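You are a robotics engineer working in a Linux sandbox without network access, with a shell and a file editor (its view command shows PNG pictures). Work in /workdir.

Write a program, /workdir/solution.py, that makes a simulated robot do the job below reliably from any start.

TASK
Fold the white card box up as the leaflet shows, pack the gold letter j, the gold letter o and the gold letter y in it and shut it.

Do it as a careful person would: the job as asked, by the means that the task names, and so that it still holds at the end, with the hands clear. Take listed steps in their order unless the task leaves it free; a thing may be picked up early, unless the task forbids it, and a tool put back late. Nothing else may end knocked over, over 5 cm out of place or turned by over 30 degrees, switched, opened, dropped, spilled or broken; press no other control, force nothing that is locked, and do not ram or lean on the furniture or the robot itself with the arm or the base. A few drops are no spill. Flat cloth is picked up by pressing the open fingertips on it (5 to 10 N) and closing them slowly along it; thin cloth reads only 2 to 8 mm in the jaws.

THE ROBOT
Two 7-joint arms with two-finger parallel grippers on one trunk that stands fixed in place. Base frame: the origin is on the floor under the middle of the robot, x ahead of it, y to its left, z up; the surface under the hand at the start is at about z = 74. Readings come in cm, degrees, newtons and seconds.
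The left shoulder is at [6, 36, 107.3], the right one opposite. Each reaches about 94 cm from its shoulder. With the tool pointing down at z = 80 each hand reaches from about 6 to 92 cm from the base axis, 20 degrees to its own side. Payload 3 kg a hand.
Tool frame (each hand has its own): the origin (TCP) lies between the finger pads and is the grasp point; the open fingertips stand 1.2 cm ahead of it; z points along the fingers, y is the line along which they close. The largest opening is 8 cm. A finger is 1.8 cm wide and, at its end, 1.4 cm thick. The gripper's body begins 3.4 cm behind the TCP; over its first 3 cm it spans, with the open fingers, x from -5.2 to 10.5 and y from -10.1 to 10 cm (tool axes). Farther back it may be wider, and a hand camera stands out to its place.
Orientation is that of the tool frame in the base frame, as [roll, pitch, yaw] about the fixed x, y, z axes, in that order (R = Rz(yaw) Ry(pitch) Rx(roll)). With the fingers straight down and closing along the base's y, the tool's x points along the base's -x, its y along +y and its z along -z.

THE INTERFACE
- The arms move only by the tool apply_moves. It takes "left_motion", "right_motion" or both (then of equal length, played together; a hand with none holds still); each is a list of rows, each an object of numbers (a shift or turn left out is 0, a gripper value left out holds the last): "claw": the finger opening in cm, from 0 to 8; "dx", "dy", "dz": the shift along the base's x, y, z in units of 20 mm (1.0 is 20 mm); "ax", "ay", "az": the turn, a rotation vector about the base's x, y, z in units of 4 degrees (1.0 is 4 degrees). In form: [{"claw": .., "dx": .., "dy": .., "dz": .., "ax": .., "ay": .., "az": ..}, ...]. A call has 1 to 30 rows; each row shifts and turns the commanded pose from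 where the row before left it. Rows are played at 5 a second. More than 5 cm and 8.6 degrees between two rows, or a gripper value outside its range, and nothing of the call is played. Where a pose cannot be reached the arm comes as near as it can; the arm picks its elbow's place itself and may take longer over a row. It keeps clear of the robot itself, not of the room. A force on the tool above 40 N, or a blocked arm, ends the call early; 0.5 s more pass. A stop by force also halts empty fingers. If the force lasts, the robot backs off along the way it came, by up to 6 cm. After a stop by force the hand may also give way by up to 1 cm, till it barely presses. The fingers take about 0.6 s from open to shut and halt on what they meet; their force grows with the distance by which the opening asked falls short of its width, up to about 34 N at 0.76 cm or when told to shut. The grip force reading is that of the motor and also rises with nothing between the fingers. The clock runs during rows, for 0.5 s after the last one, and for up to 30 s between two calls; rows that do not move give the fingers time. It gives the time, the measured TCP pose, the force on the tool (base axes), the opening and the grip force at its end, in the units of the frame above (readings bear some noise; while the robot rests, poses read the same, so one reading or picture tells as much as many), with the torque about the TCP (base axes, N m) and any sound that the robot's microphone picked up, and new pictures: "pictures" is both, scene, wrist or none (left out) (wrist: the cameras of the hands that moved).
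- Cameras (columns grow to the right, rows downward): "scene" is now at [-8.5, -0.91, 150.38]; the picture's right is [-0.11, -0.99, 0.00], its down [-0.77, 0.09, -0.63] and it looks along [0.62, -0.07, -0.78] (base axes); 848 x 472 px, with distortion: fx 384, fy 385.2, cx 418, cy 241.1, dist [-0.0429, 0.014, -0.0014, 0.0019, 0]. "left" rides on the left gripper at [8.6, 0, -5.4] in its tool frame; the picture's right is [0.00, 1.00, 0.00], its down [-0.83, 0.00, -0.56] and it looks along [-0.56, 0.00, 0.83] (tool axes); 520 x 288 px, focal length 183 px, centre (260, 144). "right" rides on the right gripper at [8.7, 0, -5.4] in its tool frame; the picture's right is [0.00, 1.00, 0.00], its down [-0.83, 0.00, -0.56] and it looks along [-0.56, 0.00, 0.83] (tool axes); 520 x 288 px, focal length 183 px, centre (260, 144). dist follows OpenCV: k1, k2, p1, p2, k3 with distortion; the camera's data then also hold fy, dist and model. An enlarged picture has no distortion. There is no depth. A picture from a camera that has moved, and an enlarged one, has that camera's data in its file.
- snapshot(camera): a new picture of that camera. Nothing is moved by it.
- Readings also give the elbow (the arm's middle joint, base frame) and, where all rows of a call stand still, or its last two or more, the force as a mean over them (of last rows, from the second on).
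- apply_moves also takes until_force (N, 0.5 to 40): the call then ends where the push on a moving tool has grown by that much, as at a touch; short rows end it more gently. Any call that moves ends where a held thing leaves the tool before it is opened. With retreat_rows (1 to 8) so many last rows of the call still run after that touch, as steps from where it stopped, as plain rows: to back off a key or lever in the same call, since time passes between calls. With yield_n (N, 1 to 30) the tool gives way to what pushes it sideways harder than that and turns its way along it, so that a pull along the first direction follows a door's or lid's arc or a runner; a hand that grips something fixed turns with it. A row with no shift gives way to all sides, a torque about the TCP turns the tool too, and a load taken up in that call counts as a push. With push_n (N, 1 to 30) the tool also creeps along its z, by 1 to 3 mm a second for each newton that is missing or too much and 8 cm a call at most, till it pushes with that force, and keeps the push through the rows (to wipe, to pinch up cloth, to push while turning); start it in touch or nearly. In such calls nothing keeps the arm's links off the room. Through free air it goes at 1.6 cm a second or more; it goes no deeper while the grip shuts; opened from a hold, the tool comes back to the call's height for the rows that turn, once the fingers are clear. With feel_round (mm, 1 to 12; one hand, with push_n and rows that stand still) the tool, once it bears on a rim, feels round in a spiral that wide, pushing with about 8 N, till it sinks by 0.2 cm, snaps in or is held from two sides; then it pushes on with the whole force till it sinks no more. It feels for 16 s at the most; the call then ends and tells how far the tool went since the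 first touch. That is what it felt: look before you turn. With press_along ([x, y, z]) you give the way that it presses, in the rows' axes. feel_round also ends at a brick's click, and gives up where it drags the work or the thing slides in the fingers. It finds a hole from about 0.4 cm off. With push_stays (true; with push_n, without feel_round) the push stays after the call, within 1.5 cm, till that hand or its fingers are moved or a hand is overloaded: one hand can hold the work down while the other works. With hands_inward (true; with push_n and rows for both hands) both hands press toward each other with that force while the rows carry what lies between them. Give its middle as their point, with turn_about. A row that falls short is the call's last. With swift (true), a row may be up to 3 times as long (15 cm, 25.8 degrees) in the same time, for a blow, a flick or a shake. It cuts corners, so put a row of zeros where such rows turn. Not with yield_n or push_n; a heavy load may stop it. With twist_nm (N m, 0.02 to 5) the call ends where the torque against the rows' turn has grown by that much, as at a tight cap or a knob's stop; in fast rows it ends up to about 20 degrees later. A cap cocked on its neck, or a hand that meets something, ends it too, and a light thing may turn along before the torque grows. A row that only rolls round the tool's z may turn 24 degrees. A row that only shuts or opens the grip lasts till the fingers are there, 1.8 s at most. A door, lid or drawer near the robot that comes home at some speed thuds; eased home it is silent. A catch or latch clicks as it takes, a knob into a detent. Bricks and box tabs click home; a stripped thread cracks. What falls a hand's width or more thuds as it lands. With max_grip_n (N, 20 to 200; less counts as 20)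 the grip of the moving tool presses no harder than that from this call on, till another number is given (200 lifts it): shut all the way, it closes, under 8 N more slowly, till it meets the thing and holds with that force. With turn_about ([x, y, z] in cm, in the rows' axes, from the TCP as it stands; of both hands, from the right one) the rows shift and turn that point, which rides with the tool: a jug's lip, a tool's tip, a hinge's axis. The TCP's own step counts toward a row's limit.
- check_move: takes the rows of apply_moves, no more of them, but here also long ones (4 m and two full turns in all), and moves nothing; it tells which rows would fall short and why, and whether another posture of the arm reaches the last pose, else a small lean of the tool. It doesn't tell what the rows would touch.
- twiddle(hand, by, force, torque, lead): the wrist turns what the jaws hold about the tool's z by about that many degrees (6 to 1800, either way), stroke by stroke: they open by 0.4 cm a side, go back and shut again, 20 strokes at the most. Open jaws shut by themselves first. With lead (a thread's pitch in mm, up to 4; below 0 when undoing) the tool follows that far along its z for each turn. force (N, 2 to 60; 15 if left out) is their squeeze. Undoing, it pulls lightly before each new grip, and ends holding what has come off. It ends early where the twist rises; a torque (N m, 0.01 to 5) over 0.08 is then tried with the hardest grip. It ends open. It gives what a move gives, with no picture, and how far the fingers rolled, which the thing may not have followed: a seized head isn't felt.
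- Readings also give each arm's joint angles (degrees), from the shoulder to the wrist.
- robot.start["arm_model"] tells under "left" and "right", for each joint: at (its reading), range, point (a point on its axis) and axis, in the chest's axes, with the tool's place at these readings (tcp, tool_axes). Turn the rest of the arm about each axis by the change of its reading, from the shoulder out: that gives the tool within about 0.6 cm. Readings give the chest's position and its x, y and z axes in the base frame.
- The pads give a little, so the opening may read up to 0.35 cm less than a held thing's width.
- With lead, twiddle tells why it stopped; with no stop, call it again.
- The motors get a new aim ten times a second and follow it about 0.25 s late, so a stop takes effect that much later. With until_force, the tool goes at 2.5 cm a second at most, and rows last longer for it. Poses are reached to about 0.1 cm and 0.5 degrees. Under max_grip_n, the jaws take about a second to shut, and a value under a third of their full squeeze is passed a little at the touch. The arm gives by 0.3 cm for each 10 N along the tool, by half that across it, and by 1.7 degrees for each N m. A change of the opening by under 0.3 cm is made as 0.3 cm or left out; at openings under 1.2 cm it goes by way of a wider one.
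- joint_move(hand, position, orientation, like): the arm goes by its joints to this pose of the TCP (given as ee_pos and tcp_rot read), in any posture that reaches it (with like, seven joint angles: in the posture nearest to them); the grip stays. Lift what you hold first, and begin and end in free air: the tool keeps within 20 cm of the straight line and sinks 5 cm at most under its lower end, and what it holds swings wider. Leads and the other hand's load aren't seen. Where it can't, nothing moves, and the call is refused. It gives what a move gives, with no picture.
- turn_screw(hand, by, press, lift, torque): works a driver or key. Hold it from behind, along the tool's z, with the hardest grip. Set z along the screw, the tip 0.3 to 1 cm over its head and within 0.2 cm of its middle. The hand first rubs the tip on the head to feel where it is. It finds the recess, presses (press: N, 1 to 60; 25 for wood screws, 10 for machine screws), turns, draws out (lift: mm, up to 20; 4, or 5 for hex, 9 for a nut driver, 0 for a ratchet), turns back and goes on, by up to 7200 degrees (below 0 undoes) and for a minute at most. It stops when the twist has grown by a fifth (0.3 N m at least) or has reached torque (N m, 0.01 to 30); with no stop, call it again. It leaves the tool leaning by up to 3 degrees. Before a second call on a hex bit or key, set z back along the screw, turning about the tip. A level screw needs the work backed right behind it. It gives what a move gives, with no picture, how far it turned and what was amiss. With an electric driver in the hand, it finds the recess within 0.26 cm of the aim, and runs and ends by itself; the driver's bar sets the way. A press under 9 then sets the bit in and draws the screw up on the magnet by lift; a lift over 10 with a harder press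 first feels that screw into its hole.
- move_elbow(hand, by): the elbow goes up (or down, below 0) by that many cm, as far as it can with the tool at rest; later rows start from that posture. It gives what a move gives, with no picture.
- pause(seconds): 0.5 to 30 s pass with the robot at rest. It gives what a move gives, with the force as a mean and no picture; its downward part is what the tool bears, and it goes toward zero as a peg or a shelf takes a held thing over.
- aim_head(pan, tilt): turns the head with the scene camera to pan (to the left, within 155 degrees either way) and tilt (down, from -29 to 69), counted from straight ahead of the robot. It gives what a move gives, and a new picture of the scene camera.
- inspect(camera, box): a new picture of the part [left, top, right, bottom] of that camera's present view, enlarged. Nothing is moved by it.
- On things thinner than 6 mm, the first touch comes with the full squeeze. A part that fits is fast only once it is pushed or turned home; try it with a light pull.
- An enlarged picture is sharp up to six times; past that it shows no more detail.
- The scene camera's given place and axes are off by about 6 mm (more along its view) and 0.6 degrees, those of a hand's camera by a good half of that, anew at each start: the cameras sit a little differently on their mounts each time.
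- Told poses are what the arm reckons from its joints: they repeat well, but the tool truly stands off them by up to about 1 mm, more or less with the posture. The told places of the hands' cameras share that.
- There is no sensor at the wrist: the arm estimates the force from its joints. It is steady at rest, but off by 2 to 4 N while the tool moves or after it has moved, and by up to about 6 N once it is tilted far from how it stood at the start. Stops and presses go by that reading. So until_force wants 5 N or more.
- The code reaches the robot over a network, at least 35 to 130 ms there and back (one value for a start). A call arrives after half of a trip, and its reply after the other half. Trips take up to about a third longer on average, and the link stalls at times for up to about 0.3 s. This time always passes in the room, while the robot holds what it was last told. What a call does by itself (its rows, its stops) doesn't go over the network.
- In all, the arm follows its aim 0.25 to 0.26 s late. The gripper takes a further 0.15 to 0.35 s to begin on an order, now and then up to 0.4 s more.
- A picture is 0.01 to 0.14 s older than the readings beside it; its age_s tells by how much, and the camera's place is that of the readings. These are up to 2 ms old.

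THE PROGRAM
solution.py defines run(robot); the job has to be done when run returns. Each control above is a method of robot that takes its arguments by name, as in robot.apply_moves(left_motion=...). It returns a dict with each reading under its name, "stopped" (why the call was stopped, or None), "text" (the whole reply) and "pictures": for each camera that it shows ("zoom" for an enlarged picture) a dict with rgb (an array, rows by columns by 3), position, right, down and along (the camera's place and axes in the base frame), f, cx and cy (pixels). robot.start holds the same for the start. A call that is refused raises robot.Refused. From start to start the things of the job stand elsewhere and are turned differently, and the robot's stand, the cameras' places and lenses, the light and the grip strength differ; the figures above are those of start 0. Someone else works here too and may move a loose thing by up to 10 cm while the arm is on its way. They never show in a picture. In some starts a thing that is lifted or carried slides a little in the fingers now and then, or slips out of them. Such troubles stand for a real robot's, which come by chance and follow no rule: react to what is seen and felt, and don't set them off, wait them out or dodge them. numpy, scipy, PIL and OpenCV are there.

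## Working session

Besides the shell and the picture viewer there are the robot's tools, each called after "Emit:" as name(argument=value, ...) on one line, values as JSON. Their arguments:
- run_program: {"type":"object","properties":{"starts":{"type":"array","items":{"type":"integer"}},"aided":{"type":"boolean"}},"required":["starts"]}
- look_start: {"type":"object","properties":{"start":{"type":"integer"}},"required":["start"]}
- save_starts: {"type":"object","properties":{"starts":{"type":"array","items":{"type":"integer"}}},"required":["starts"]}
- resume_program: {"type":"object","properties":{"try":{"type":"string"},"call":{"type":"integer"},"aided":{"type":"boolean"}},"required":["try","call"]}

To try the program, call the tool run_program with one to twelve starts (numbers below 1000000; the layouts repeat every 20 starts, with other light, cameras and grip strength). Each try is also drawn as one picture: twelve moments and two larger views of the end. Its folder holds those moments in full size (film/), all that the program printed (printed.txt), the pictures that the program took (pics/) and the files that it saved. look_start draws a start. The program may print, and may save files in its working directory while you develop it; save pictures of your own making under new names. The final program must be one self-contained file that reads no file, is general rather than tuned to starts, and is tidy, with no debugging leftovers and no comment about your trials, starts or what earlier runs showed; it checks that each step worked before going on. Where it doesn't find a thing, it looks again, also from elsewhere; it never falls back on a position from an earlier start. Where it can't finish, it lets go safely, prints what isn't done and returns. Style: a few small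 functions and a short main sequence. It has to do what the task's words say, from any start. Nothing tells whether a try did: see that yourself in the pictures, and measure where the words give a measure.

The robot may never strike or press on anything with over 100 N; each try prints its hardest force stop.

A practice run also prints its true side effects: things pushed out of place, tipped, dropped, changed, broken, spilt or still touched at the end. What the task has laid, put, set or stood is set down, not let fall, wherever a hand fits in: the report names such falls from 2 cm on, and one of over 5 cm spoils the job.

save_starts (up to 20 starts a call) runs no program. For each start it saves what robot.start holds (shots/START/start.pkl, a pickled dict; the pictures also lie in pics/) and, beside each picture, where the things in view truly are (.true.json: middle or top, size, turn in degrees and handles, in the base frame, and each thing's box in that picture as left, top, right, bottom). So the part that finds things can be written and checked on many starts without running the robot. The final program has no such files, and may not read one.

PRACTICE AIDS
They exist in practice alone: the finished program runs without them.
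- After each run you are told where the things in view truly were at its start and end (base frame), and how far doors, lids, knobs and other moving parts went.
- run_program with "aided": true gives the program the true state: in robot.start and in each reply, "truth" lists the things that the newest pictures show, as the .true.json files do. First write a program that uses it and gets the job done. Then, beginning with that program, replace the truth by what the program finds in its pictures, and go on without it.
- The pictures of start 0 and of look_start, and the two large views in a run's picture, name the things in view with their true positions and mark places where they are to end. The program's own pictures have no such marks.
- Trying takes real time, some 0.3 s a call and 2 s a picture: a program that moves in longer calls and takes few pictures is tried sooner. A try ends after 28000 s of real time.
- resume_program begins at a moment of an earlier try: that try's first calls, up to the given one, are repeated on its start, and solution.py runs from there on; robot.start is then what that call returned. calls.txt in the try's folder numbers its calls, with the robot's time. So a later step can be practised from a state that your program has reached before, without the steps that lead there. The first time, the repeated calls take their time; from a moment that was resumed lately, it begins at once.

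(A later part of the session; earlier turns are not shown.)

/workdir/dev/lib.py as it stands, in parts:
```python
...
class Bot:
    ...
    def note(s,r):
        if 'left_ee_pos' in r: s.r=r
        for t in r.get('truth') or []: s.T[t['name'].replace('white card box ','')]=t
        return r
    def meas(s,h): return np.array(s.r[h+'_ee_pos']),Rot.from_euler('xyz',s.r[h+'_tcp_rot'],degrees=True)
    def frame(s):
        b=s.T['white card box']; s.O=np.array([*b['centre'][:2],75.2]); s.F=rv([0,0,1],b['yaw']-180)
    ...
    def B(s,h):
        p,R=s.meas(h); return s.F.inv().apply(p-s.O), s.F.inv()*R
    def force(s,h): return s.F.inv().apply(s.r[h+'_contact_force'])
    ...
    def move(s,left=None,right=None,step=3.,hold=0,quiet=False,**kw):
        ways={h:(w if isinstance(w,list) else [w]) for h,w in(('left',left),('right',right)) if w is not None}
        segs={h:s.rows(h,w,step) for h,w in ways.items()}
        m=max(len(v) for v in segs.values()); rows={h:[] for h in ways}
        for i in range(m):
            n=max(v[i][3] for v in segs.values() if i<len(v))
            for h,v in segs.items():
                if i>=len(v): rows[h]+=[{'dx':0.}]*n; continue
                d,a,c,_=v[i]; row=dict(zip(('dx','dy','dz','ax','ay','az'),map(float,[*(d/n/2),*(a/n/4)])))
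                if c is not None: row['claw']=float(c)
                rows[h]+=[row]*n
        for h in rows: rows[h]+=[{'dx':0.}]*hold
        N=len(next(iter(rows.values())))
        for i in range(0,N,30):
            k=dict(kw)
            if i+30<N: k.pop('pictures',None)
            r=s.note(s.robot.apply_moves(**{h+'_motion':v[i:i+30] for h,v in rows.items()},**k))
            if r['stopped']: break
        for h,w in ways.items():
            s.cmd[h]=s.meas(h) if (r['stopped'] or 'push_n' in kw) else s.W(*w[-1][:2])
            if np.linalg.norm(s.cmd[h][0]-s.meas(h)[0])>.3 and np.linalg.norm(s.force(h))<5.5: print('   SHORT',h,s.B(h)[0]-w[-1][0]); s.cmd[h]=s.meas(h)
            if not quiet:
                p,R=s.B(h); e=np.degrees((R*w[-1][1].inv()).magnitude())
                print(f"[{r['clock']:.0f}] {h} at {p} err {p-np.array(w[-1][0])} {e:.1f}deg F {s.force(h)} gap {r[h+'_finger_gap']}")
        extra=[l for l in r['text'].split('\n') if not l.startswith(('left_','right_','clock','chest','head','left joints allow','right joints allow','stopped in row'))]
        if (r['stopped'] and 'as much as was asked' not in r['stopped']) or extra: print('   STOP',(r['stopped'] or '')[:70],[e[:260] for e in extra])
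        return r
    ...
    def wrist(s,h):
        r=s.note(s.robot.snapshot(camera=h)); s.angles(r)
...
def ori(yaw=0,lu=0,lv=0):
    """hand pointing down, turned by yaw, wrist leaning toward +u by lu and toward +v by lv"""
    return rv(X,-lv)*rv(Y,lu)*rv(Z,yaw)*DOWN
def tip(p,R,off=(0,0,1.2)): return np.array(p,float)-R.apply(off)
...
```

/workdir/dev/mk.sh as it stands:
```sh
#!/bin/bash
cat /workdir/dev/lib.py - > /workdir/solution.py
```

View /workdir/runs/018_start0/film.png

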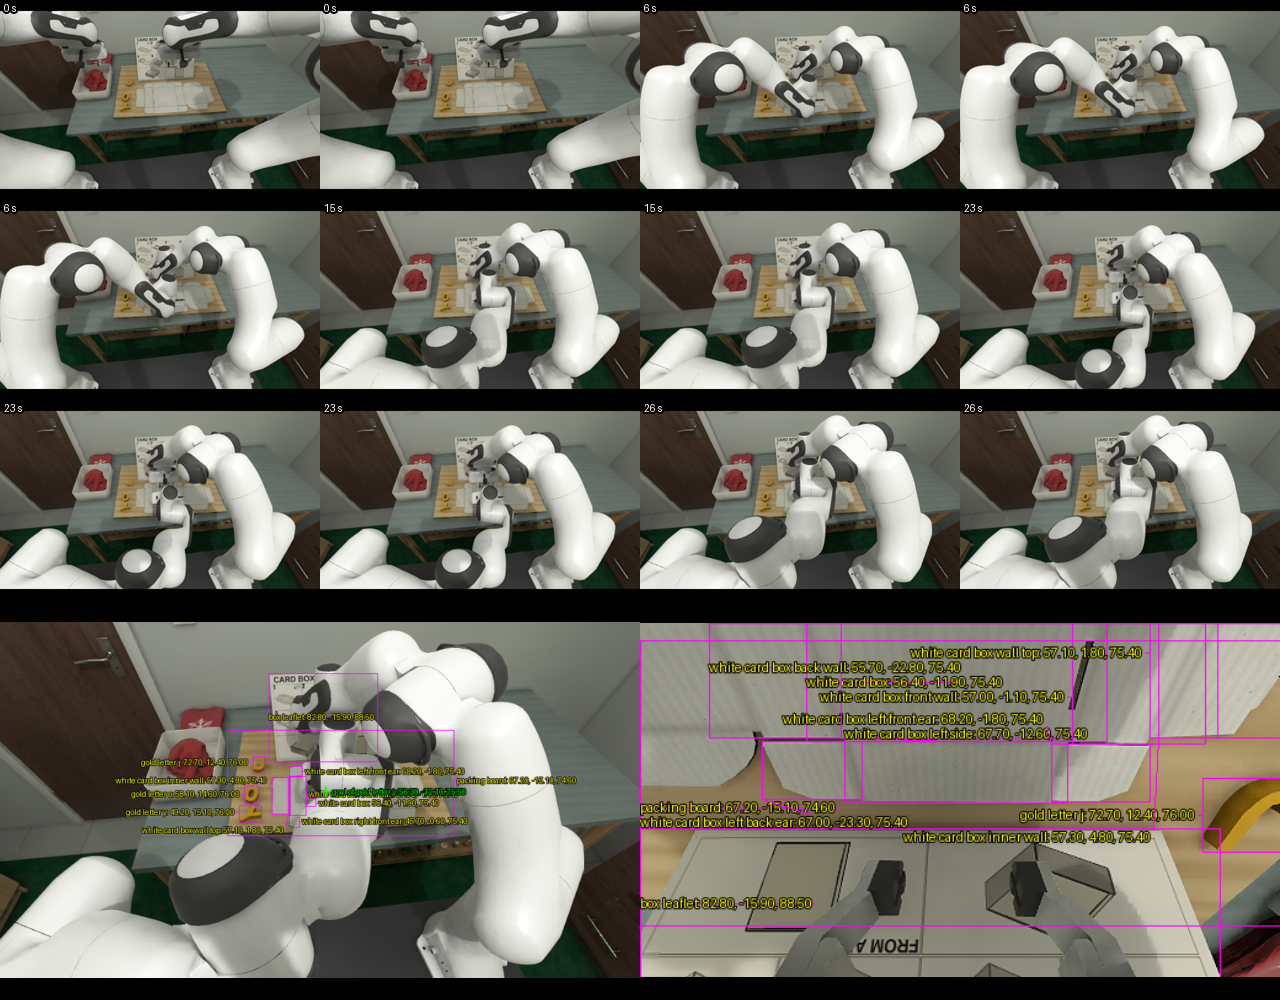

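```bash
cd /workdir; python3 -c "
import pickle,json
s=pickle.load(open('shots/0/start.pkl','rb'))
print(s.keys())
print(json.dumps(s['arm_model']))
"; python3 - <<'E'
import json,numpy as np
for i in range(20):
    T={}
    for c in ('scene','left','right'):
        for t in json.load(open(f'/workdir/shots/{i}/pics/000_{c}.true.json'))['things']: T[t['name']]=t
    b=T['white card box']; a=np.radians(b['yaw']-180); R=np.array([[np.cos(a),np.sin(a)],[-np.sin(a),np.cos(a)]])
    f=lambda n:(np.round(R@(np.array(T[n]['centre'][:2])-b['centre'][:2]),1).tolist(),round((T[n]['yaw']-b['yaw']+180)%360-180)) if n in T else None
    print(i,b['centre'][:2],round((b['yaw'])%360-180),'board',f('packing board'),'leaf',f('box leaflet'),*[f('gold letter '+l) for l in 'joy'])
E
```

```text
dict_keys(['stopped', 'text', 'clock', 'left_ee_pos', 'left_tcp_rot', 'left_contact_force', 'left_moment', 'left_finger_gap', 'left_grasp_force', 'left_joint angles', 'left_elbow', 'right_ee_pos', 'right_tcp_rot', 'right_contact_force', 'right_moment', 'right_finger_gap', 'right_grasp_force', 'right_joint angles', 'right_elbow', 'chest position', 'chest axes', 'head pan, tilt', 'pictures', 'arm_model'])
{"left": {"at": [4.59, -4.25, 4.16, 125.98, 0.35, 58.3, 8.57], "range": [[-164.0, 164.0], [-99.0, 99.0], [-164.0, 164.0], [6.0, 174.0], [-164.0, 164.0], [-33.0, 179.0], [-209.0, 119.0]], "point": [[6.0, 36.0, 0.0], [6.0, 36.0, 0.0], [3.66, 36.19, 31.51], [11.79, 34.93, 32.12], [48.37, 29.38, 18.94], [48.37, 29.38, 18.94], [57.07, 28.08, 8.24]], "axis": [[0.0, 0.0, -1.0], [0.08, 0.9968, 0.0], [0.0739, -0.0059, -0.9972], [0.152, 0.9884, 0.0054], [-0.841, 0.1265, 0.526], [0.1488, 0.9889, 0.0002], [0.0006, -0.0003, 1.0]], "slides": [false, false, false, false, false, false, false], "tcp": [57.06, 28.08,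 -1.76], "tool_axes": [[-1.0, -0.0002, 0.0006], [-0.0002, 1.0, 0.0003], [-0.0006, 0.0003, -1.0]]}, "right": {"at": [16.72, -12.68, 7.42, 131.95, 1.87, 60.55, 23.02], "range": [[-164.0, 164.0], [-99.0, 99.0], [-164.0, 164.0], [6.0, 174.0], [-164.0, 164.0], [-33.0, 179.0], [-209.0, 119.0]], "point": [[6.0, -36.0, 0.0], [6.0, -36.0, 0.0], [-0.64, -38.0, 30.83], [6.7, -34.68, 32.63], [41.11, -19.75, 20.99], [41.11, -19.75, 20.99], [49.22, -16.3, 10.3]], "axis": [[0.0, 0.0, 1.0], [-0.2877, 0.9577, 0.0], [-0.2102, -0.0631, 0.9756], [-0.4059, 0.9135, -0.0283], [0.802, 0.3411, -0.4903], [-0.3914, 0.9202, 0.0001], [0.0014, 0.0007, -1.0]], "slides": [false, false, false, false, false, false, false], "tcp": [49.24, -16.29, 0.3], "tool_axes": [[-1.0, -0.0003, -0.0014], [-0.0003, 1.0, 0.0007], [0.0014, 0.0007, -1.0]]}}
0 [56.5, -11.9] -3 board ([10.9, -2.6], 90) leaf None ([14.9, 25.1], 97) ([0.2, 26.5], 86) ([-8.7, 26.6], 35)
1 [53.7, -10.5] 4 board ([14.1, -0.7], 86) leaf ([29.6, -2.0], 86) ([17.5, 30.9], -102) ([5.8, 29.2], 82) ([-3.1, 31.8], 173)
2 [56.1, -15.8] 5 board ([10.7, -2.6], 90) leaf ([26.5, -2.6], 90) ([13.4, 26.0], -180) ([-0.9, 28.1], 104) ([-13.9, 28.6], 141)
3 [62.8, -24.3] 4 board None leaf None ([13.6, 26.7], 12) ([21.6, 32.1], 173) ([-8.1, 33.0], -110)
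4 [57.3, -2.0] -1 board ([10.7, -2.5], 90) leaf ([26.4, -2.4], 90) ([10.9, 30.6], 77) ([-1.5, 28.6], 94) ([7.8, 22.6], -97)
5 [53.5, -14.7] 0 board ([10.7, -2.8], 90) leaf ([26.4, -2.9], 90) ([18.2, 28.5], -8) ([0.4, 26.5], 86) ([-9.7, 25.5], -83)
6 [44.9, -10.7] -4 board ([10.8, -2.7], 90) leaf ([26.5, -2.5], 90) ([14.6, 28.6], 81) ([-0.6, 30.1], -115) ([-9.9, 27.3], 97)
7 [53.1, -7.3] 0 board ([10.8, -2.7], 90) leaf None ([18.0, 30.3], -157) ([7.5, 23.8], 129) ([-13.6, 25.0], 2)
8 [60.2, -9.3] 2 board ([10.7, -2.7], 90) leaf ([26.4, -2.7], 90) ([18.9, 29.0], 14) ([0.3, 26.5], 86) ([11.1, 25.4], -175)
9 [51.1, -10.6] -5 board ([9.8, 7.4], 98) leaf ([25.3, 9.6], 98) ([7.3, 35.7], 157) ([-4.8, 34.8], 94) ([-17.2, 31.6], -77)
10 [68.0, -19.8] 6 board ([10.8, -2.6], 90) leaf None ([18.2, 30.6], 64) ([2.3, 24.0], -25) ([-13.9, 21.5], 98)
11 [54.5, -9.1] 4 board None leaf None ([12.7, 29.6], 42) ([-0.6, 28.0], -123) ([-13.1, 26.3], 40)
12 [43.1, -17.3] 0 board ([10.8, -2.7], 90) leaf ([26.5, -2.7], 90) ([18.9, 26.9], 110) ([9.7, 26.2], 155) ([-10.8, 29.7], -138)
13 [61.3, -21.1] -3 board None leaf None ([15.0, 24.6], 123) ([-0.5, 23.3], 153) ([-12.6, 22.6], -26)
14 [52.7, -5.0] 0 board ([10.8, -2.8], 90) leaf ([26.5, -2.8], 90) ([10.9, 24.4], -178) ([-4.4, 27.3], 3) ([18.6, 29.2], -3)
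15 [47.0, -5.7] -6 board ([10.8, -2.6], 90) leaf ([26.5, -2.4], 90) ([11.2, 25.8], 39) ([0.2, 23.5], 45) ([-11.8, 27.1], -127)
16 [67.6, -10.0] 0 board ([10.8, -2.7], 90) leaf None ([12.2, 26.3], 140) ([3.0, 23.9], 135) ([-12.9, 21.4], 125)
17 [58.6, -14.7] 1 board ([10.8, -2.7], 90) leaf None ([18.4, 24.3], -39) ([6.2, 24.9], 120) ([-4.0, 24.3], -65)
18 [48.3, -16.4] 3 board ([12.1, 1.7], 89) leaf ([27.7, 1.6], 89) ([20.7, 30.9], -5) ([12.4, 24.3], -103) ([-11.0, 20.8], 125)
19 [56.1, -10.0] 3 board ([10.9, -2.6], 90) leaf ([26.5, -2.4], 90) ([13.5, 28.4], -68) ([2.2, 28.7], -158) ([-6.2, 28.1], 34)
```

```bash
cd /workdir
cat >> dev/lib.py <<'E'
def J(b,tag=''):
    print('   ',tag,*[f"{h[0]} q {np.round(b.r[h+'_joint angles']).astype(int)} el {np.round(b.r[h+'_elbow']).astype(int)}" for h in('left','right')])
E
cat <<'E' | dev/mk.sh
def run(robot):
    b=Bot(robot); b.frame()
    G=5
    def P(s,u,z,lean):
        R=ori(0,s*lean,0)
        return (tip([s*u,0,z],R,(s*.9,0,1.2)),R,G)
    def both(L,**k): 
        r=b.move(left=[P(-1,u,z,ln) for u,z,ln,lf in L],right=[P(1,u,z,lf) for u,z,ln,lf in L],quiet=True,**k); J(b); return r
    both([(14.5,9,-3,-6)])
    both([(14.5,1,-3,-6)])
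    both([(14.5,1,-3,-6)],hold=10)
    both([(14.5,2,-3,-6)],step=.1)
    both([(14.5,1,-3,-6)],step=.1)
    both([(14.5,2,-3,-6)],step=.05)
    for h in('left','right'):
        r=b.note(robot.move_elbow(hand=h,by=-12)); J(b,'elbow'); print(r['text'][-200:] if r['stopped'] else '')
    both([(14.5,1,-3,-6)],step=.1)
    both([(14.5,2,-3,-6)],step=.05)
    both([(12,3,-3,-6),(11,3.5,0,0),(9,4,8,8)],step=.5)
    both([(6,3,32,24)],step=.5)
    both([(11,9,0,0)],step=.5)
E
```

```text
(no output)
```

Emit:
run_program(starts=[0], aided=true)

```text
start 0: the program ran to its end; ended at 39 s after 13 calls; force stops 0; side effects: none; picture: runs/019_start0/film.png
truly, at the start (base frame, cm): white card box middle [56.5, -11.9, 75.3], turned 177.0 degrees; gold letter j middle [72.7, 12.4, 76.0], turned -86.0 degrees; white card box inside top [56.5, -12.1, 75.5], turned 177.0 degrees; gold letter o middle [58.1, 14.6, 76.0], turned -97.0 degrees; gold letter y middle [49.2, 15.1, 76.0], turned -148.0 degrees; white card box right side middle [45.2, -11.4, 75.3], turned to -0.0 degrees (shut 90.0, open 0.0); white card box right back ear middle [44.7, -22.1, 75.3], turned to 0.0 degrees (shut 90.0, open 0.0); white card box back wall middle [56.0, -22.7, 75.3], turned to -0.0 degrees (shut 90.0, open 0.0); red t-shirt middle [76.0, 37.5, 77.6], its own corners (two of the hem, then the upper outer ends) [[75.6, 45.4, 74.5], [76.4, 38.2, 74.5], [66.2, 32.6, 74.5], [83.7, 43.0, 74.5]], the middle of its top edge [73.7, 29.1, 74.9], 20% lying open; shirt basket middle [75.1, 37.8, 78.0], turned -180.0 degrees; white card box right front ear middle [45.7, -0.6, 75.3], turned to -0.0 degrees (shut 90.0, open 0.0); white card box right lid wing middle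 [45.3, -32.9, 75.3], turned to 0.0 degrees (shut 90.0, open 0.0); white card box front wall middle [57.0, -1.1, 75.3], turned to -0.0 degrees (shut 90.0, open 0.0); white card box lid middle [55.5, -33.0, 75.3], turned to 0.0 degrees (shut 90.0, open 0.0); white card box left side middle [67.8, -12.5, 75.3], turned to -0.0 degrees (shut 90.0, open 0.0); packing board middle [67.2, -15.1, 74.6], turned -93.0 degrees
truly, at the end (base frame, cm): white card box middle [56.5, -11.9, 75.3], turned 177.0 degrees; gold letter j middle [72.7, 12.4, 76.0], turned -86.0 degrees; white card box inside top [56.5, -12.1, 75.5], turned 177.0 degrees; gold letter o middle [58.1, 14.6, 76.0], turned -97.0 degrees; gold letter y middle [49.2, 15.1, 76.0], turned -148.0 degrees; white card box left side middle [67.8, -12.5, 75.3], turned to -0.0 degrees (shut 90.0, open 0.0); white card box right side middle [45.2, -11.4, 75.3], turned to -0.0 degrees (shut 90.0, open 0.0); packing board middle [67.2, -15.1, 74.6], turned -93.0 degrees; box leaflet middle [82.8, -15.9, 88.5], turned -93.0 degrees; white card box left back ear middle [67.3, -23.2, 75.3], turned to 0.0 degrees (shut 90.0, open 0.0); white card box left front ear middle [68.3, -1.7, 75.3], turned to -0.0 degrees (shut 90.0, open 0.0); white card box right front ear middle [45.7, -0.6, 75.3], turned to -0.0 degrees (shut 90.0, open 0.0); white card box right back ear middle [44.7, -22.1, 75.3], turned to 0.0 degrees (shut 90.0, open 0.0); white card box back wall middle [56.0, -22.7, 75.3], turned to -0.0 degrees (shut 90.0, open 0.0); white card box front wall middle [57.0, -1.1, 75.3], turned to -0.0 degrees (shut 90.0, open 0.0); white card box wall top middle [57.2, 1.9, 75.3], turned to -0.0 degrees (shut 90.0, open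 0.0)
truly, parts that move: white card box right side turns from 90 (shut) to 0 (open) degrees: -0 at the start, -0 to -0 on the way, -0 at the end; white card box right back ear turns from 90 (shut) to 0 (open) degrees: 0 at the start, 0 to 0 on the way, 0 at the end; white card box back wall turns from 90 (shut) to 0 (open) degrees: -0 at the start, -0 to -0 on the way, -0 at the end; white card box right front ear turns from 90 (shut) to 0 (open) degrees: -0 at the start, -0 to -0 on the way, -0 at the end; white card box right lid wing turns from 90 (shut) to 0 (open) degrees: 0 at the start, 0 to 0 on the way, 0 at the end; white card box front wall turns from 90 (shut) to 0 (open) degrees: -0 at the start, -0 to -0 on the way, -0 at the end; white card box lid turns from 90 (shut) to 0 (open) degrees: 0 at the start, 0 to 0 on the way, 0 at the end; white card box left side turns from 90 (shut) to 0 (open) degrees: -0 at the start, -0 to -0 on the way, -0 at the end
     l q [ 33  27  20 118 -11  39  56] el [ 22  22 132] r q [17 39  4 97 -7 39 28] el [ 31 -28 127]
     l q [ 36  37  16 116 -14  32  58] el [ 25  19 128] r q [17 48  3 94 -8 32 28] el [ 33 -27 122]
     l q [ 36  37  16 116 -14  32  58] el [ 25  19 128] r q [17 48  3 94 -8 32 28] el [ 33 -27 122]
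     l q [ 36  36  17 116 -14  32  58] el [ 25  20 128] r q [17 46  3 95 -8 33 28] el [ 33 -27 123]
     l q [ 36  37  16 116 -14  32  58] el [ 25  19 128] r q [17 48  3 94 -8 32 28] el [ 33 -27 122]
     l q [ 36  36  17 116 -14  32  58] el [ 25  20 128] r q [17 46  3 95 -8 33 28] el [ 33 -27 123]
    elbow l q [ -7  67  65 111 -71  60  89] el [ 37  32 116] r q [17 46  3 95 -8 33 28] el [ 33 -27 123]

    elbow l q [ -7  67  65 111 -71  60  89] el [ 37  32 116] r q [-29  77  67  89 -81  64  60] el [ 37 -45 111]

     l q [ -7  68  64 110 -72  59  89] el [ 37  32 116] r q [-29  77  66  89 -81  63  60] el [ 37 -45 111]
     l q [ -7  67  65 111 -71  60  89] el [ 37  32 117] r q [-29  76  66  90 -80  64  60] el [ 37 -45 112]
     l q [ -6  62  63 108 -78  58  92] el [ 36  32 119] r q [-31  76  70  92 -68  75  56] el [ 37 -46 112]
     l q [   1   57   54  111 -104   55  113] el [ 35  29 121] r q [-28  80  71  83 -58  87  51] el [ 38 -44 110]
     l q [-10  61  70 109 -66  63  85] el [ 36  33 120] r q [-34  72  74  95 -72  73  59] el [ 36 -46 115]
```

```bash
cd /workdir
cat > dev/st_sides.py <<'E'
def sides(b,dbg=True):
    G=5
    def P(s,u,z,lean):
        R=ori(0,s*lean,0)
        return (tip([s*u,0,z],R,(s*.9,0,1.2)),R,G)
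    def both(L,**k): return b.move(left=[P(-1,u,z,ln) for u,z,ln,lf in L],right=[P(1,u,z,lf) for u,z,ln,lf in L],**k)
    both([(14.5,9,-3,-6),(14.5,1,-3,-6)],quiet=True)
    for h in('left','right'): b.note(b.robot.move_elbow(hand=h,by=-10))
    both([(14.5,.03,-3,-6)],step=.3,hold=1)
    both([(14,.03,-3,-6)],step=.2,hold=2,quiet=True)
    for dz,n in ((0,10),(.5,10),(.8,10),(1.2,10)):
        row=[{'dz':dz/n/2}]*n
        r=b.note(b.robot.apply_moves(left_motion=row,right_motion=row,push_n=22,hands_inward=True))
        print(b.B('left')[0],b.B('right')[0],b.force('left'),b.force('right'),r['stopped'],r['text'].split('\n')[-1][:200])
        b.wrist('right')
    for h in b.cmd: b.cmd[h]=b.meas(h)
    both([(11,3.5,0,0),(9,4,8,8)],step=.5,hold=2)
    if dbg: b.wrist('right')
    r=4.6
    arc=lambda a,ln,lf:(8.65+r*np.cos(np.radians(a))+.15*np.sin(np.radians(a)),.15+r*np.sin(np.radians(a))-.15*np.cos(np.radians(a)),ln,lf)
    both([arc(100,14,12),arc(110,20,16),arc(120,26,20),arc(130,30,22),arc(141,32,24)],step=.5,hold=10)
    if dbg: b.wrist('right')
    both([arc(120,26,20),(9,6.5,10,10),(11,9,0,0)],step=1,quiet=True)
    if dbg: b.wrist('right')
E
cat dev/st_sides.py - <<'E' | dev/mk.sh
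def run(robot):
    b=Bot(robot); b.frame()
    sides(b)
E
```

```text
(no output)
```

Emit:
run_program(starts=[0], aided=true)

```text
start 0: the program ran to its end; ended at 32 s after 19 calls; force stops 0; side effects: none; picture: runs/020_start0/film.png
truly, at the start (base frame, cm): white card box middle [56.5, -11.9, 75.3], turned 177.0 degrees; gold letter j middle [72.7, 12.4, 76.0], turned -86.0 degrees; white card box inside top [56.5, -12.1, 75.5], turned 177.0 degrees; gold letter o middle [58.1, 14.6, 76.0], turned -97.0 degrees; gold letter y middle [49.2, 15.1, 76.0], turned -148.0 degrees; white card box right side middle [45.2, -11.4, 75.3], turned to -0.0 degrees (shut 90.0, open 0.0); white card box right back ear middle [44.7, -22.1, 75.3], turned to 0.0 degrees (shut 90.0, open 0.0); white card box back wall middle [56.0, -22.7, 75.3], turned to -0.0 degrees (shut 90.0, open 0.0); red t-shirt middle [76.0, 37.5, 77.6], its own corners (two of the hem, then the upper outer ends) [[75.6, 45.4, 74.5], [76.4, 38.2, 74.5], [66.2, 32.6, 74.5], [83.7, 43.0, 74.5]], the middle of its top edge [73.7, 29.1, 74.9], 20% lying open; shirt basket middle [75.1, 37.8, 78.0], turned -180.0 degrees; white card box right front ear middle [45.7, -0.6, 75.3], turned to -0.0 degrees (shut 90.0, open 0.0); white card box right lid wing middle [45.3, -32.9, 75.3], turned to 0.0 degrees (shut 90.0, open 0.0); white card box front wall middle [57.0, -1.1, 75.3], turned to -0.0 degrees (shut 90.0, open 0.0); white card box lid middle [55.5, -33.0, 75.3], turned to 0.0 degrees (shut 90.0, open 0.0); white card box left side middle [67.8, -12.5, 75.3], turned to -0.0 degrees (shut 90.0, open 0.0); packing board middle [67.2, -15.1, 74.6], turned -93.0 degrees
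truly, at the end (base frame, cm): white card box middle [56.2, -12.1, 75.4], turned 177.0 degrees; gold letter j middle [72.7, 12.4, 76.0], turned -86.0 degrees; white card box inside top [56.2, -12.3, 75.5], turned 177.0 degrees; gold letter o middle [58.1, 14.6, 76.0], turned -97.0 degrees; gold letter y middle [49.2, 15.1, 76.0], turned -148.0 degrees; white card box left side middle [67.5, -12.7, 75.4], turned to -0.5 degrees (shut 90.0, open 0.0); white card box right side middle [44.9, -11.6, 75.4], turned to -0.1 degrees (shut 90.0, open 0.0); packing board middle [67.2, -15.1, 74.6], turned -93.0 degrees; box leaflet middle [82.8, -15.9, 88.5], turned -93.0 degrees; white card box left front ear middle [68.0, -2.0, 75.4], turned to 0.0 degrees (shut 90.0, open 0.0); white card box right front ear middle [45.4, -0.8, 75.4], turned to 0.0 degrees (shut 90.0, open 0.0); white card box left back ear middle [66.9, -23.4, 75.4], turned to 0.0 degrees (shut 90.0, open 0.0); white card box right back ear middle [44.4, -22.3, 75.4], turned to 0.0 degrees (shut 90.0, open 0.0); white card box front wall middle [56.7, -1.3, 75.4], turned to 0.0 degrees (shut 90.0, open 0.0); white card box back wall middle [55.6, -23.0, 75.4], turned to -0.0 degrees (shut 90.0, open 0.0); white card box wall top middle [56.9, 1.7, 75.4], turned to -0.0 degrees (shut 90.0, open 0.0)
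truly, parts that move: white card box right side turns from 90 (shut) to 0 (open) degrees: -0 at the start, -0.1 to 3.2 on the way, -0.1 at the end; white card box right back ear turns from 90 (shut) to 0 (open) degrees: 0 at the start, 0 to 0 on the way, 0 at the end; white card box back wall turns from 90 (shut) to 0 (open) degrees: -0 at the start, -0 to -0 on the way, -0 at the end; white card box right front ear turns from 90 (shut) to 0 (open) degrees: -0 at the start, -0 to -0 on the way, 0 at the end; white card box right lid wing turns from 90 (shut) to 0 (open) degrees: 0 at the start, 0 to 0 on the way, 0 at the end; white card box front wall turns from 90 (shut) to 0 (open) degrees: -0 at the start, -0 to -0 on the way, 0 at the end; white card box lid turns from 90 (shut) to 0 (open) degrees: 0 at the start, 0 to 0 on the way, 0 at the end; white card box left side turns from 90 (shut) to 0 (open) degrees: -0 at the start, -0.5 to 6.6 on the way, -0.5 at the end
[10] left at [-15.35  -0.07   1.38] err [-0.01 -0.07  0.1 ] 0.2deg F [-1.39 -0.17 -0.4 ] gap 5.0
[10] right at [15.34 -0.09  1.4 ] err [ 0.07 -0.09  0.08] 0.1deg F [-1.42  0.43  2.2 ] gap 5.0
[-14.8   -0.23   1.4 ] [14.67 -0.37  1.57] [-22.92   1.6    2.7 ] [21.25 -0.49  0.1 ] None head pan, tilt: [-6.6, 51.2]
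    ls=2 [([56.4, -12.2, 75.3], 177.0, 0)]
[-14.81  -0.25   1.71] [14.59 -0.42  2.03] [-23.15   0.39  -0.5 ] [20.31  0.26  0.8 ] None head pan, tilt: [-6.6, 51.2]
    ls=7 rs=3 [([56.4, -12.2, 75.3], 177.0, 0)]
[-13.07  -0.03   2.64] [13.04 -0.09  2.65] [-0.92  0.35 -0.8 ] [-0.02  2.3  -0.1 ] None head pan, tilt: [-6.6, 51.2]
     [([56.2, -12.1, 75.4], 177.0, 0)]
[-11.51  -0.74   3.33] [10.99 -0.74  3.36] [-0.96 -0.75  0.5 ] [-0.99  1.75  0.6 ] stopped in row 7 (right hand): the arm was blocked (forearm on the other arm); the commanded pose is now the measured one stopped in row 7 (right hand): the arm was blocked (forearm on the other arm); the commanded pose is now the measured one
     [([56.2, -12.1, 75.4], 177.0, 0)]
[24] left at [-10.09   0.04   5.06] err [-0.03  0.04 -0.  ] 0.1deg F [-2.21 -1.82 -0.3 ] gap 5.0
[24] right at [10.05  0.01  5.1 ] err [-0.    0.01  0.04] 0.4deg F [-2.17  1.29  0.9 ] gap 5.0
   STOP  ['hardest press of base, trunk or arm so far: 43 N', 'stops so far: 1']
     [([56.2, -12.1, 75.4], 177.0, 0)]
[29] left at [-6.58  0.01  3.66] err [-0.01  0.01 -0.04] 0.1deg F [-2.01 -1.81  0.6 ] gap 5.0
[29] right at [6.5  0.06 3.91] err [0.02 0.06 0.02] 0.2deg F [-1.01  2.15  1.7 ] gap 5.0
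   STOP  ['hardest press of base, trunk or arm so far: 43 N', 'stops so far: 1']
     [([56.2, -12.1, 75.4], 177.0, 0)]
   STOP  ['hardest press of base, trunk or arm so far: 43 N', 'stops so far: 1']
     [([56.2, -12.1, 75.4], 177.0, 0)]
```

```bash
cd /workdir
python3 - <<'E'
import re
s=open('/workdir/dev/lib.py').read()
s=s.replace("'stopped in row'))]","'stopped in row','hardest press','stops so far'))]")
open('/workdir/dev/lib.py','w').write(s)
E
cat > dev/st_sides.py <<'E'
def sides(b,dbg=True):
    G=5
    def P(s,u,z,lean):
        R=ori(0,s*lean,0)
        return (tip([s*u,0,z],R,(s*.9,0,1.2)),R,G)
    def both(L,**k): return b.move(left=[P(-1,u,z,ln) for u,z,ln,lf in L],right=[P(1,u,z,lf) for u,z,ln,lf in L],**k)
    ln,lf=-2,-4
    both([(14.5,9,ln,lf),(14.5,1,ln,lf)],quiet=True)
    for h in('left','right'): b.note(b.robot.move_elbow(hand=h,by=-12))
    both([(14.3,-.15,ln,lf)],step=.3,hold=1)
    both([(13.05,-.25,ln,lf)],step=.25,hold=2)
    r=4.4
    for A in ((3,6,10),(15,20),(25,30,35,40)):
        both([(8.65+r*np.cos(t),-.2+r*np.sin(t),ln,lf) for t in np.radians(A)],step=.25,hold=2)
        if dbg: b.wrist('right')
    both([(11,3.3,0,0),(9,4,8,8)],step=.5,hold=2)
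    if dbg: b.wrist('right')
    r=4.6
    arc=lambda a,ln,lf:(8.65+r*np.cos(np.radians(a))+.15*np.sin(np.radians(a)),.15+r*np.sin(np.radians(a))-.15*np.cos(np.radians(a)),ln,lf)
    both([arc(100,14,12),arc(110,20,16),arc(120,26,20),arc(130,30,22),arc(141,32,24)],step=.5,hold=10)
    if dbg: b.wrist('right')
    both([arc(120,26,20),(9,6.5,10,10),(11,9,0,0)],step=1,quiet=True)
    if dbg: b.wrist('right')
E
cat dev/st_sides.py - <<'E' | dev/mk.sh
def run(robot):
    b=Bot(robot); b.frame()
    sides(b)
E
```

```text
(no output)
```

Emit:
run_program(starts=[0], aided=true)

```text
start 0: the program ran to its end; ended at 29 s after 17 calls; force stops 0; side effects: none; picture: runs/021_start0/film.png
truly, at the start (base frame, cm): white card box middle [56.5, -11.9, 75.3], turned 177.0 degrees; gold letter j middle [72.7, 12.4, 76.0], turned -86.0 degrees; white card box inside top [56.5, -12.1, 75.5], turned 177.0 degrees; gold letter o middle [58.1, 14.6, 76.0], turned -97.0 degrees; gold letter y middle [49.2, 15.1, 76.0], turned -148.0 degrees; white card box right side middle [45.2, -11.4, 75.3], turned to -0.0 degrees (shut 90.0, open 0.0); white card box right back ear middle [44.7, -22.1, 75.3], turned to 0.0 degrees (shut 90.0, open 0.0); white card box back wall middle [56.0, -22.7, 75.3], turned to -0.0 degrees (shut 90.0, open 0.0); red t-shirt middle [76.0, 37.5, 77.6], its own corners (two of the hem, then the upper outer ends) [[75.6, 45.4, 74.5], [76.4, 38.2, 74.5], [66.2, 32.6, 74.5], [83.7, 43.0, 74.5]], the middle of its top edge [73.7, 29.1, 74.9], 20% lying open; shirt basket middle [75.1, 37.8, 78.0], turned -180.0 degrees; white card box right front ear middle [45.7, -0.6, 75.3], turned to -0.0 degrees (shut 90.0, open 0.0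); white card box right lid wing middle [45.3, -32.9, 75.3], turned to 0.0 degrees (shut 90.0, open 0.0); white card box front wall middle [57.0, -1.1, 75.3], turned to -0.0 degrees (shut 90.0, open 0.0); white card box lid middle [55.5, -33.0, 75.3], turned to 0.0 degrees (shut 90.0, open 0.0); white card box left side middle [67.8, -12.5, 75.3], turned to -0.0 degrees (shut 90.0, open 0.0); packing board middle [67.2, -15.1, 74.6], turned -93.0 degrees
truly, at the end (base frame, cm): white card box middle [56.9, -12.2, 75.4], turned 177.0 degrees; gold letter j middle [72.7, 12.4, 76.0], turned -86.0 degrees; white card box inside top [56.8, -12.4, 75.5], turned 177.0 degrees; gold letter o middle [58.1, 14.6, 76.0], turned -97.0 degrees; gold letter y middle [49.2, 15.1, 76.0], turned -148.0 degrees; white card box left side middle [68.2, -12.9, 75.4], turned to -0.3 degrees (shut 90.0, open 0.0); white card box right side middle [45.6, -11.6, 75.4], turned to 0.2 degrees (shut 90.0, open 0.0); packing board middle [67.2, -15.1, 74.6], turned -93.0 degrees; box leaflet middle [82.8, -15.9, 88.5], turned -93.0 degrees; white card box left front ear middle [68.8, -2.1, 75.4], turned to 0.0 degrees (shut 90.0, open 0.0); white card box right front ear middle [46.2, -0.8, 75.4], turned to 0.0 degrees (shut 90.0, open 0.0); white card box left back ear middle [67.5, -23.6, 75.4], turned to 0.0 degrees (shut 90.0, open 0.0); white card box right back ear middle [45.0, -22.3, 75.4], turned to 0.0 degrees (shut 90.0, open 0.0); white card box front wall middle [57.5, -1.4, 75.4], turned to 0.1 degrees (shut 90.0, open 0.0); white card box back wall middle [56.2, -23.0, 75.4], turned to -0.1 degrees (shut 90.0, open 0.0); white card box wall top middle [57.7, 1.6, 75.4], turned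 to -0.0 degrees (shut 90.0, open 0.0)
truly, parts that move: white card box right side turns from 90 (shut) to 0 (open) degrees: -0 at the start, -0 to 2.9 on the way, 0.2 at the end; white card box right back ear turns from 90 (shut) to 0 (open) degrees: 0 at the start, 0 to 0 on the way, 0 at the end; white card box back wall turns from 90 (shut) to 0 (open) degrees: -0 at the start, -0.2 to -0 on the way, -0.1 at the end; white card box right front ear turns from 90 (shut) to 0 (open) degrees: -0 at the start, -0 to -0 on the way, 0 at the end; white card box right lid wing turns from 90 (shut) to 0 (open) degrees: 0 at the start, 0 to 0 on the way, 0 at the end; white card box front wall turns from 90 (shut) to 0 (open) degrees: -0 at the start, -0 to 0.1 on the way, 0.1 at the end; white card box lid turns from 90 (shut) to 0 (open) degrees: 0 at the start, 0 to 0 on the way, 0 at the end; white card box left side turns from 90 (shut) to 0 (open) degrees: -0 at the start, -0.3 to 6 on the way, -0.3 at the end
[10] left at [-15.12  -0.     1.25] err [ 0.04 -0.    0.17] 0.3deg F [-2.05  0.89  3.8 ] gap 5.0
[10] right at [15.21 -0.08  1.37] err [ 0.09 -0.08  0.26] 0.1deg F [-1.15 -0.96  8.4 ] gap 4.98
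[12] left at [-14.8   -0.17   1.26] err [-0.89 -0.17  0.28] 0.5deg F [-25.57   6.37  12.6 ] gap 4.99
[12] right at [14.73 -0.33  1.39] err [ 0.86 -0.33  0.38] 1.0deg F [22.37  1.07  3.3 ] gap 5.0
[14] left at [-14.87  -0.24   1.54] err [-1.03 -0.24 -0.25] 0.9deg F [-23.75   0.26  -1.1 ] gap 4.99
[14] right at [14.63 -0.44  1.96] err [ 0.84 -0.44  0.14] 1.0deg F [22.02  0.25  1.9 ] gap 5.0
    ls=6 rs=3 [([56.4, -12.2, 75.4], 177.0, 0)]
[16] left at [-13.61  -0.02   2.46] err [ 0.03 -0.02 -0.08] 0.2deg F [-2.22  0.38 -0.3 ] gap 5.0
[16] right at [13.59 -0.08  2.41] err [-0.01 -0.08 -0.15] 0.1deg F [-1.98  1.4   0.2 ] gap 5.0
     [([56.9, -12.2, 75.4], 177.0, 0)]
[19] left at [-12.84   0.02   3.74] err [ 0.04  0.02 -0.12] 0.2deg F [-1.22 -1.47 -1.3 ] gap 5.0
[19] right at [12.82 -0.06  3.69] err [-0.01 -0.06 -0.2 ] 0.1deg F [-1.64  0.72  0.8 ] gap 5.0
     [([56.9, -12.2, 75.4], 177.0, 0)]
[21] left at [-9.98  0.03  4.98] err [ 0.08  0.03 -0.08] 0.3deg F [-2.43 -1.43 -0.6 ] gap 5.0
[21] right at [10.03 -0.06  4.92] err [-0.03 -0.06 -0.14] 0.1deg F [-1.43  0.63  1.2 ] gap 5.0
     [([56.9, -12.2, 75.4], 177.0, 0)]
[26] left at [-6.57 -0.03  3.57] err [ 0.   -0.03 -0.13] 0.1deg F [-2.79 -0.35  1.3 ] gap 5.0
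[26] right at [ 6.47 -0.04  3.74] err [-0.01 -0.04 -0.15] 0.1deg F [-1.56  1.02  2.7 ] gap 5.0
     [([56.9, -12.2, 75.4], 177.0, 0)]
     [([56.9, -12.2, 75.4], 177.0, 0)]
```

```bash
cd /workdir; python3 - <<'E'
s=open('/workdir/dev/st_sides.py').read()
a=s.index("    both([(13.05"); b=s.index("    both([(11,3.3")
s=s[:a]+'''    r=4.4
    both([(8.65+r*np.cos(t),-.2+r*np.sin(t),ln,lf) for t in np.radians([0,3,6,10,15,20,25,30,35,40])],step=.3,hold=2)
    b.wrist('right')
'''+s[b:]
open('/workdir/dev/st_sides.py','w').write(s)
E
cat dev/st_sides.py - <<'E' | dev/mk.sh
def run(robot):
    b=Bot(robot); b.frame()
    sides(b)
E
```

```text
(no output)
```

Emit:
run_program(starts=[0], aided=true)

```text
start 0: the program ran to its end; ended at 25 s after 12 calls; force stops 0; side effects: none; picture: runs/022_start0/film.png
truly, at the start (base frame, cm): white card box middle [56.5, -11.9, 75.3], turned 177.0 degrees; gold letter j middle [72.7, 12.4, 76.0], turned -86.0 degrees; white card box inside top [56.5, -12.1, 75.5], turned 177.0 degrees; gold letter o middle [58.1, 14.6, 76.0], turned -97.0 degrees; gold letter y middle [49.2, 15.1, 76.0], turned -148.0 degrees; white card box right side middle [45.2, -11.4, 75.3], turned to -0.0 degrees (shut 90.0, open 0.0); white card box right back ear middle [44.7, -22.1, 75.3], turned to 0.0 degrees (shut 90.0, open 0.0); white card box back wall middle [56.0, -22.7, 75.3], turned to -0.0 degrees (shut 90.0, open 0.0); red t-shirt middle [76.0, 37.5, 77.6], its own corners (two of the hem, then the upper outer ends) [[75.6, 45.4, 74.5], [76.4, 38.2, 74.5], [66.2, 32.6, 74.5], [83.7, 43.0, 74.5]], the middle of its top edge [73.7, 29.1, 74.9], 20% lying open; shirt basket middle [75.1, 37.8, 78.0],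 turned -180.0 degrees; white card box right front ear middle [45.7, -0.6, 75.3], turned to -0.0 degrees (shut 90.0, open 0.0); white card box right lid wing middle [45.3, -32.9, 75.3], turned to 0.0 degrees (shut 90.0, open 0.0); white card box front wall middle [57.0, -1.1, 75.3], turned to -0.0 degrees (shut 90.0, open 0.0); white card box lid middle [55.5, -33.0, 75.3], turned to 0.0 degrees (shut 90.0, open 0.0); white card box left side middle [67.8, -12.5, 75.3], turned to -0.0 degrees (shut 90.0, open 0.0); packing board middle [67.2, -15.1, 74.6], turned -93.0 degrees
truly, at the end (base frame, cm): white card box middle [56.9, -12.2, 75.4], turned 177.0 degrees; gold letter j middle [72.7, 12.4, 76.0], turned -86.0 degrees; white card box inside top [56.9, -12.4, 75.5], turned 177.0 degrees; gold letter o middle [58.1, 14.6, 76.0], turned -97.0 degrees; gold letter y middle [49.2, 15.1, 76.0], turned -148.0 degrees; white card box left side middle [68.2, -12.9, 75.4], turned to -0.2 degrees (shut 90.0, open 0.0); white card box right side middle [45.6, -11.5, 75.4], turned to 0.1 degrees (shut 90.0, open 0.0); packing board middle [67.2, -15.1, 74.6], turned -93.0 degrees; box leaflet middle [82.8, -15.9, 88.5], turned -93.0 degrees; white card box left front ear middle [68.9, -2.2, 75.4], turned to 0.0 degrees (shut 90.0, open 0.0); white card box right front ear middle [46.3, -0.8, 75.4], turned to 0.0 degrees (shut 90.0, open 0.0); white card box left back ear middle [67.6, -23.6, 75.4], turned to 0.0 degrees (shut 90.0, open 0.0); white card box right back ear middle [45.0, -22.3, 75.4], turned to 0.0 degrees (shut 90.0, open 0.0); white card box front wall middle [57.6, -1.4, 75.4], turned to -0.0 degrees (shut 90.0, open 0.0); white card box back wall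 middle [56.3, -23.0, 75.4], turned to -0.0 degrees (shut 90.0, open 0.0); white card box wall top middle [57.8, 1.6, 75.4], turned to -0.0 degrees (shut 90.0, open 0.0)
truly, parts that move: white card box right side turns from 90 (shut) to 0 (open) degrees: -0 at the start, -0 to 0.1 on the way, 0.1 at the end; white card box right back ear turns from 90 (shut) to 0 (open) degrees: 0 at the start, 0 to 0 on the way, 0 at the end; white card box back wall turns from 90 (shut) to 0 (open) degrees: -0 at the start, -0 to -0 on the way, -0 at the end; white card box right front ear turns from 90 (shut) to 0 (open) degrees: -0 at the start, -0 to -0 on the way, 0 at the end; white card box right lid wing turns from 90 (shut) to 0 (open) degrees: 0 at the start, 0 to 0 on the way, 0 at the end; white card box front wall turns from 90 (shut) to 0 (open) degrees: -0 at the start, -0 to -0 on the way, -0 at the end; white card box lid turns from 90 (shut) to 0 (open) degrees: 0 at the start, 0 to 0 on the way, 0 at the end; white card box left side turns from 90 (shut) to 0 (open) degrees: -0 at the start, -0.2 to -0 on the way, -0.2 at the end
[10] left at [-15.17  -0.05   1.25] err [-0.01 -0.05  0.17] 0.3deg F [-3.3  -0.17  4.5 ] gap 5.0
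[10] right at [15.19 -0.05  1.38] err [ 0.08 -0.05  0.27] 0.4deg F [-2.79 -0.25  7.8 ] gap 4.98
[15] left at [-12.79  -0.02   3.79] err [ 0.09 -0.02 -0.07] 0.2deg F [-0.77 -0.54 -0.7 ] gap 5.0
[15] right at [12.82 -0.12  3.77] err [-0.01 -0.12 -0.12] 0.1deg F [-1.19  1.64  0.6 ] gap 5.0
     [([56.9, -12.2, 75.4], 177.0, 0)]
[18] left at [-10.     0.01   5.02] err [ 0.05  0.01 -0.04] 0.3deg F [-1.95 -1.   -0.4 ] gap 5.0
[18] right at [10.01 -0.16  4.91] err [-0.05 -0.16 -0.15] 0.2deg F [-1.07  1.25  1.  ] gap 5.0
     [([56.9, -12.2, 75.4], 177.0, 0)]
[23] left at [-6.5  -0.02  3.62] err [ 0.07 -0.02 -0.08] 0.1deg F [-1.92 -1.5  -0.6 ] gap 5.0
[23] right at [ 6.46 -0.06  3.75] err [-0.02 -0.06 -0.14] 0.2deg F [-0.93 -1.35  0.6 ] gap 5.0
     [([56.9, -12.2, 75.4], 177.0, 0)]
     [([56.9, -12.2, 75.4], 177.0, 0)]
```

```bash
cd /workdir
cat > dev/st_sides.py <<'E'
def pin(b,h,u,v,R,G=8,press=.7,low=(0,0,1.2)):
    P=lambda z:(tip([u,v,z],R,low),R,G)
    b.move(**{h:P(.8)},quiet=True)
    b.move(**{h:P(-.6)},until_force=6,step=.15,quiet=True)
    p=b.B(h)[0]
    b.move(**{h:(p-[0,0,press],R)},step=.3,hold=1)
def lift_side(b,h,s,G=4):
    def P(u,z,lean=-2):
        R=ori(0,s*lean,0)
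        return (tip([s*u,0,z],R,(s*.9,0,1.2)),R,G)
    b.move(**{h:P(14.7,.5)},quiet=True)
    b.move(**{h:P(14.7,-.6)},until_force=6,step=.15,quiet=True)
    z=b.B(h)[0][2]-P(0,0)[0][2]
    b.move(**{h:P(14.7,z)},quiet=True)
    b.move(**{h:P(13,z)},until_force=5,step=.1,quiet=True)
    e=s*(b.B(h)[0][0]-P(0,0)[0][0]); print('board',z,'edge',e,b.force(h))
    r=5.35-.55
    b.move(**{h:P(e-.55,z)},step=.2,hold=1)
    b.move(**{h:[P(e-5.35+r*np.cos(t),z+r*np.sin(t)) for t in np.radians([4,8,12,17,22,28,34,40])]},step=.3,hold=1)
    b.wrist(h)
    b.move(**{h:[P(e-2.7,z+3.6,4),P(e-4.1,z+4,10)]},step=.4,hold=1)
    b.wrist(h)
    b.move(**{h:[P(e+.5,z+4,0)]},step=1,quiet=True)
def sides(b,dbg=True):
    RL=ori(0,-12,0)
    b.move(left=([-5,0,7],RL,8),right=([15.6,0,7],ori(0,-4),4),quiet=True)
    for h in('left','right'): b.note(b.robot.move_elbow(hand=h,by=-12))
    pin(b,'left',-5,0,RL,low=(.9,0,1.2))
    lift_side(b,'right',1)
    RR=ori(90,0,0)
    b.move(left=[([-6,0,8],RL),([-15.6,0,6],ori(0,0),4),([-15.6,0,6],ori(0,0),4)],right=[([15,0,9],ori(0,-4)),([8,-3,10],ori(45),8),([4,0,6],RR,8)],quiet=True)
    pin(b,'right',4,0,RR)
    lift_side(b,'left',-1)
    b.move(right=[([4,0,9],RR),([8,-3,10],ori(45),8),([15,0,9],ori(0,-4),6)],quiet=True)
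    G=6
    def P(s,u,z,lean):
        R=ori(0,s*lean,0)
        return (tip([s*u,0,z],R,(s*.9,0,1.2)),R,G)
    def both(L,**k): return b.move(left=[P(-1,u,z,ln) for u,z,ln,lf in L],right=[P(1,u,z,lf) for u,z,ln,lf in L],**k)
    both([(14,2,0,0)],quiet=True); b.wrist('right')
    both([(12.5,2.3,0,0),(11,3.3,0,0),(9,4,8,8)],step=.5,hold=2)
    if dbg: b.wrist('right')
    r=4.6
    arc=lambda a,ln,lf:(8.65+r*np.cos(np.radians(a))+.15*np.sin(np.radians(a)),.15+r*np.sin(np.radians(a))-.15*np.cos(np.radians(a)),ln,lf)
    both([arc(100,14,12),arc(110,20,16),arc(120,26,20),arc(130,30,22),arc(141,32,24)],step=.5,hold=10)
    if dbg: b.wrist('right')
    both([arc(120,26,20),(9,6.5,10,10),(11,9,0,0)],step=1,quiet=True)
    if dbg: b.wrist('right')
E
cat dev/st_sides.py - <<'E' | dev/mk.sh
def run(robot):
    b=Bot(robot); b.frame()
    sides(b)
E
```

```text
(no output)
```

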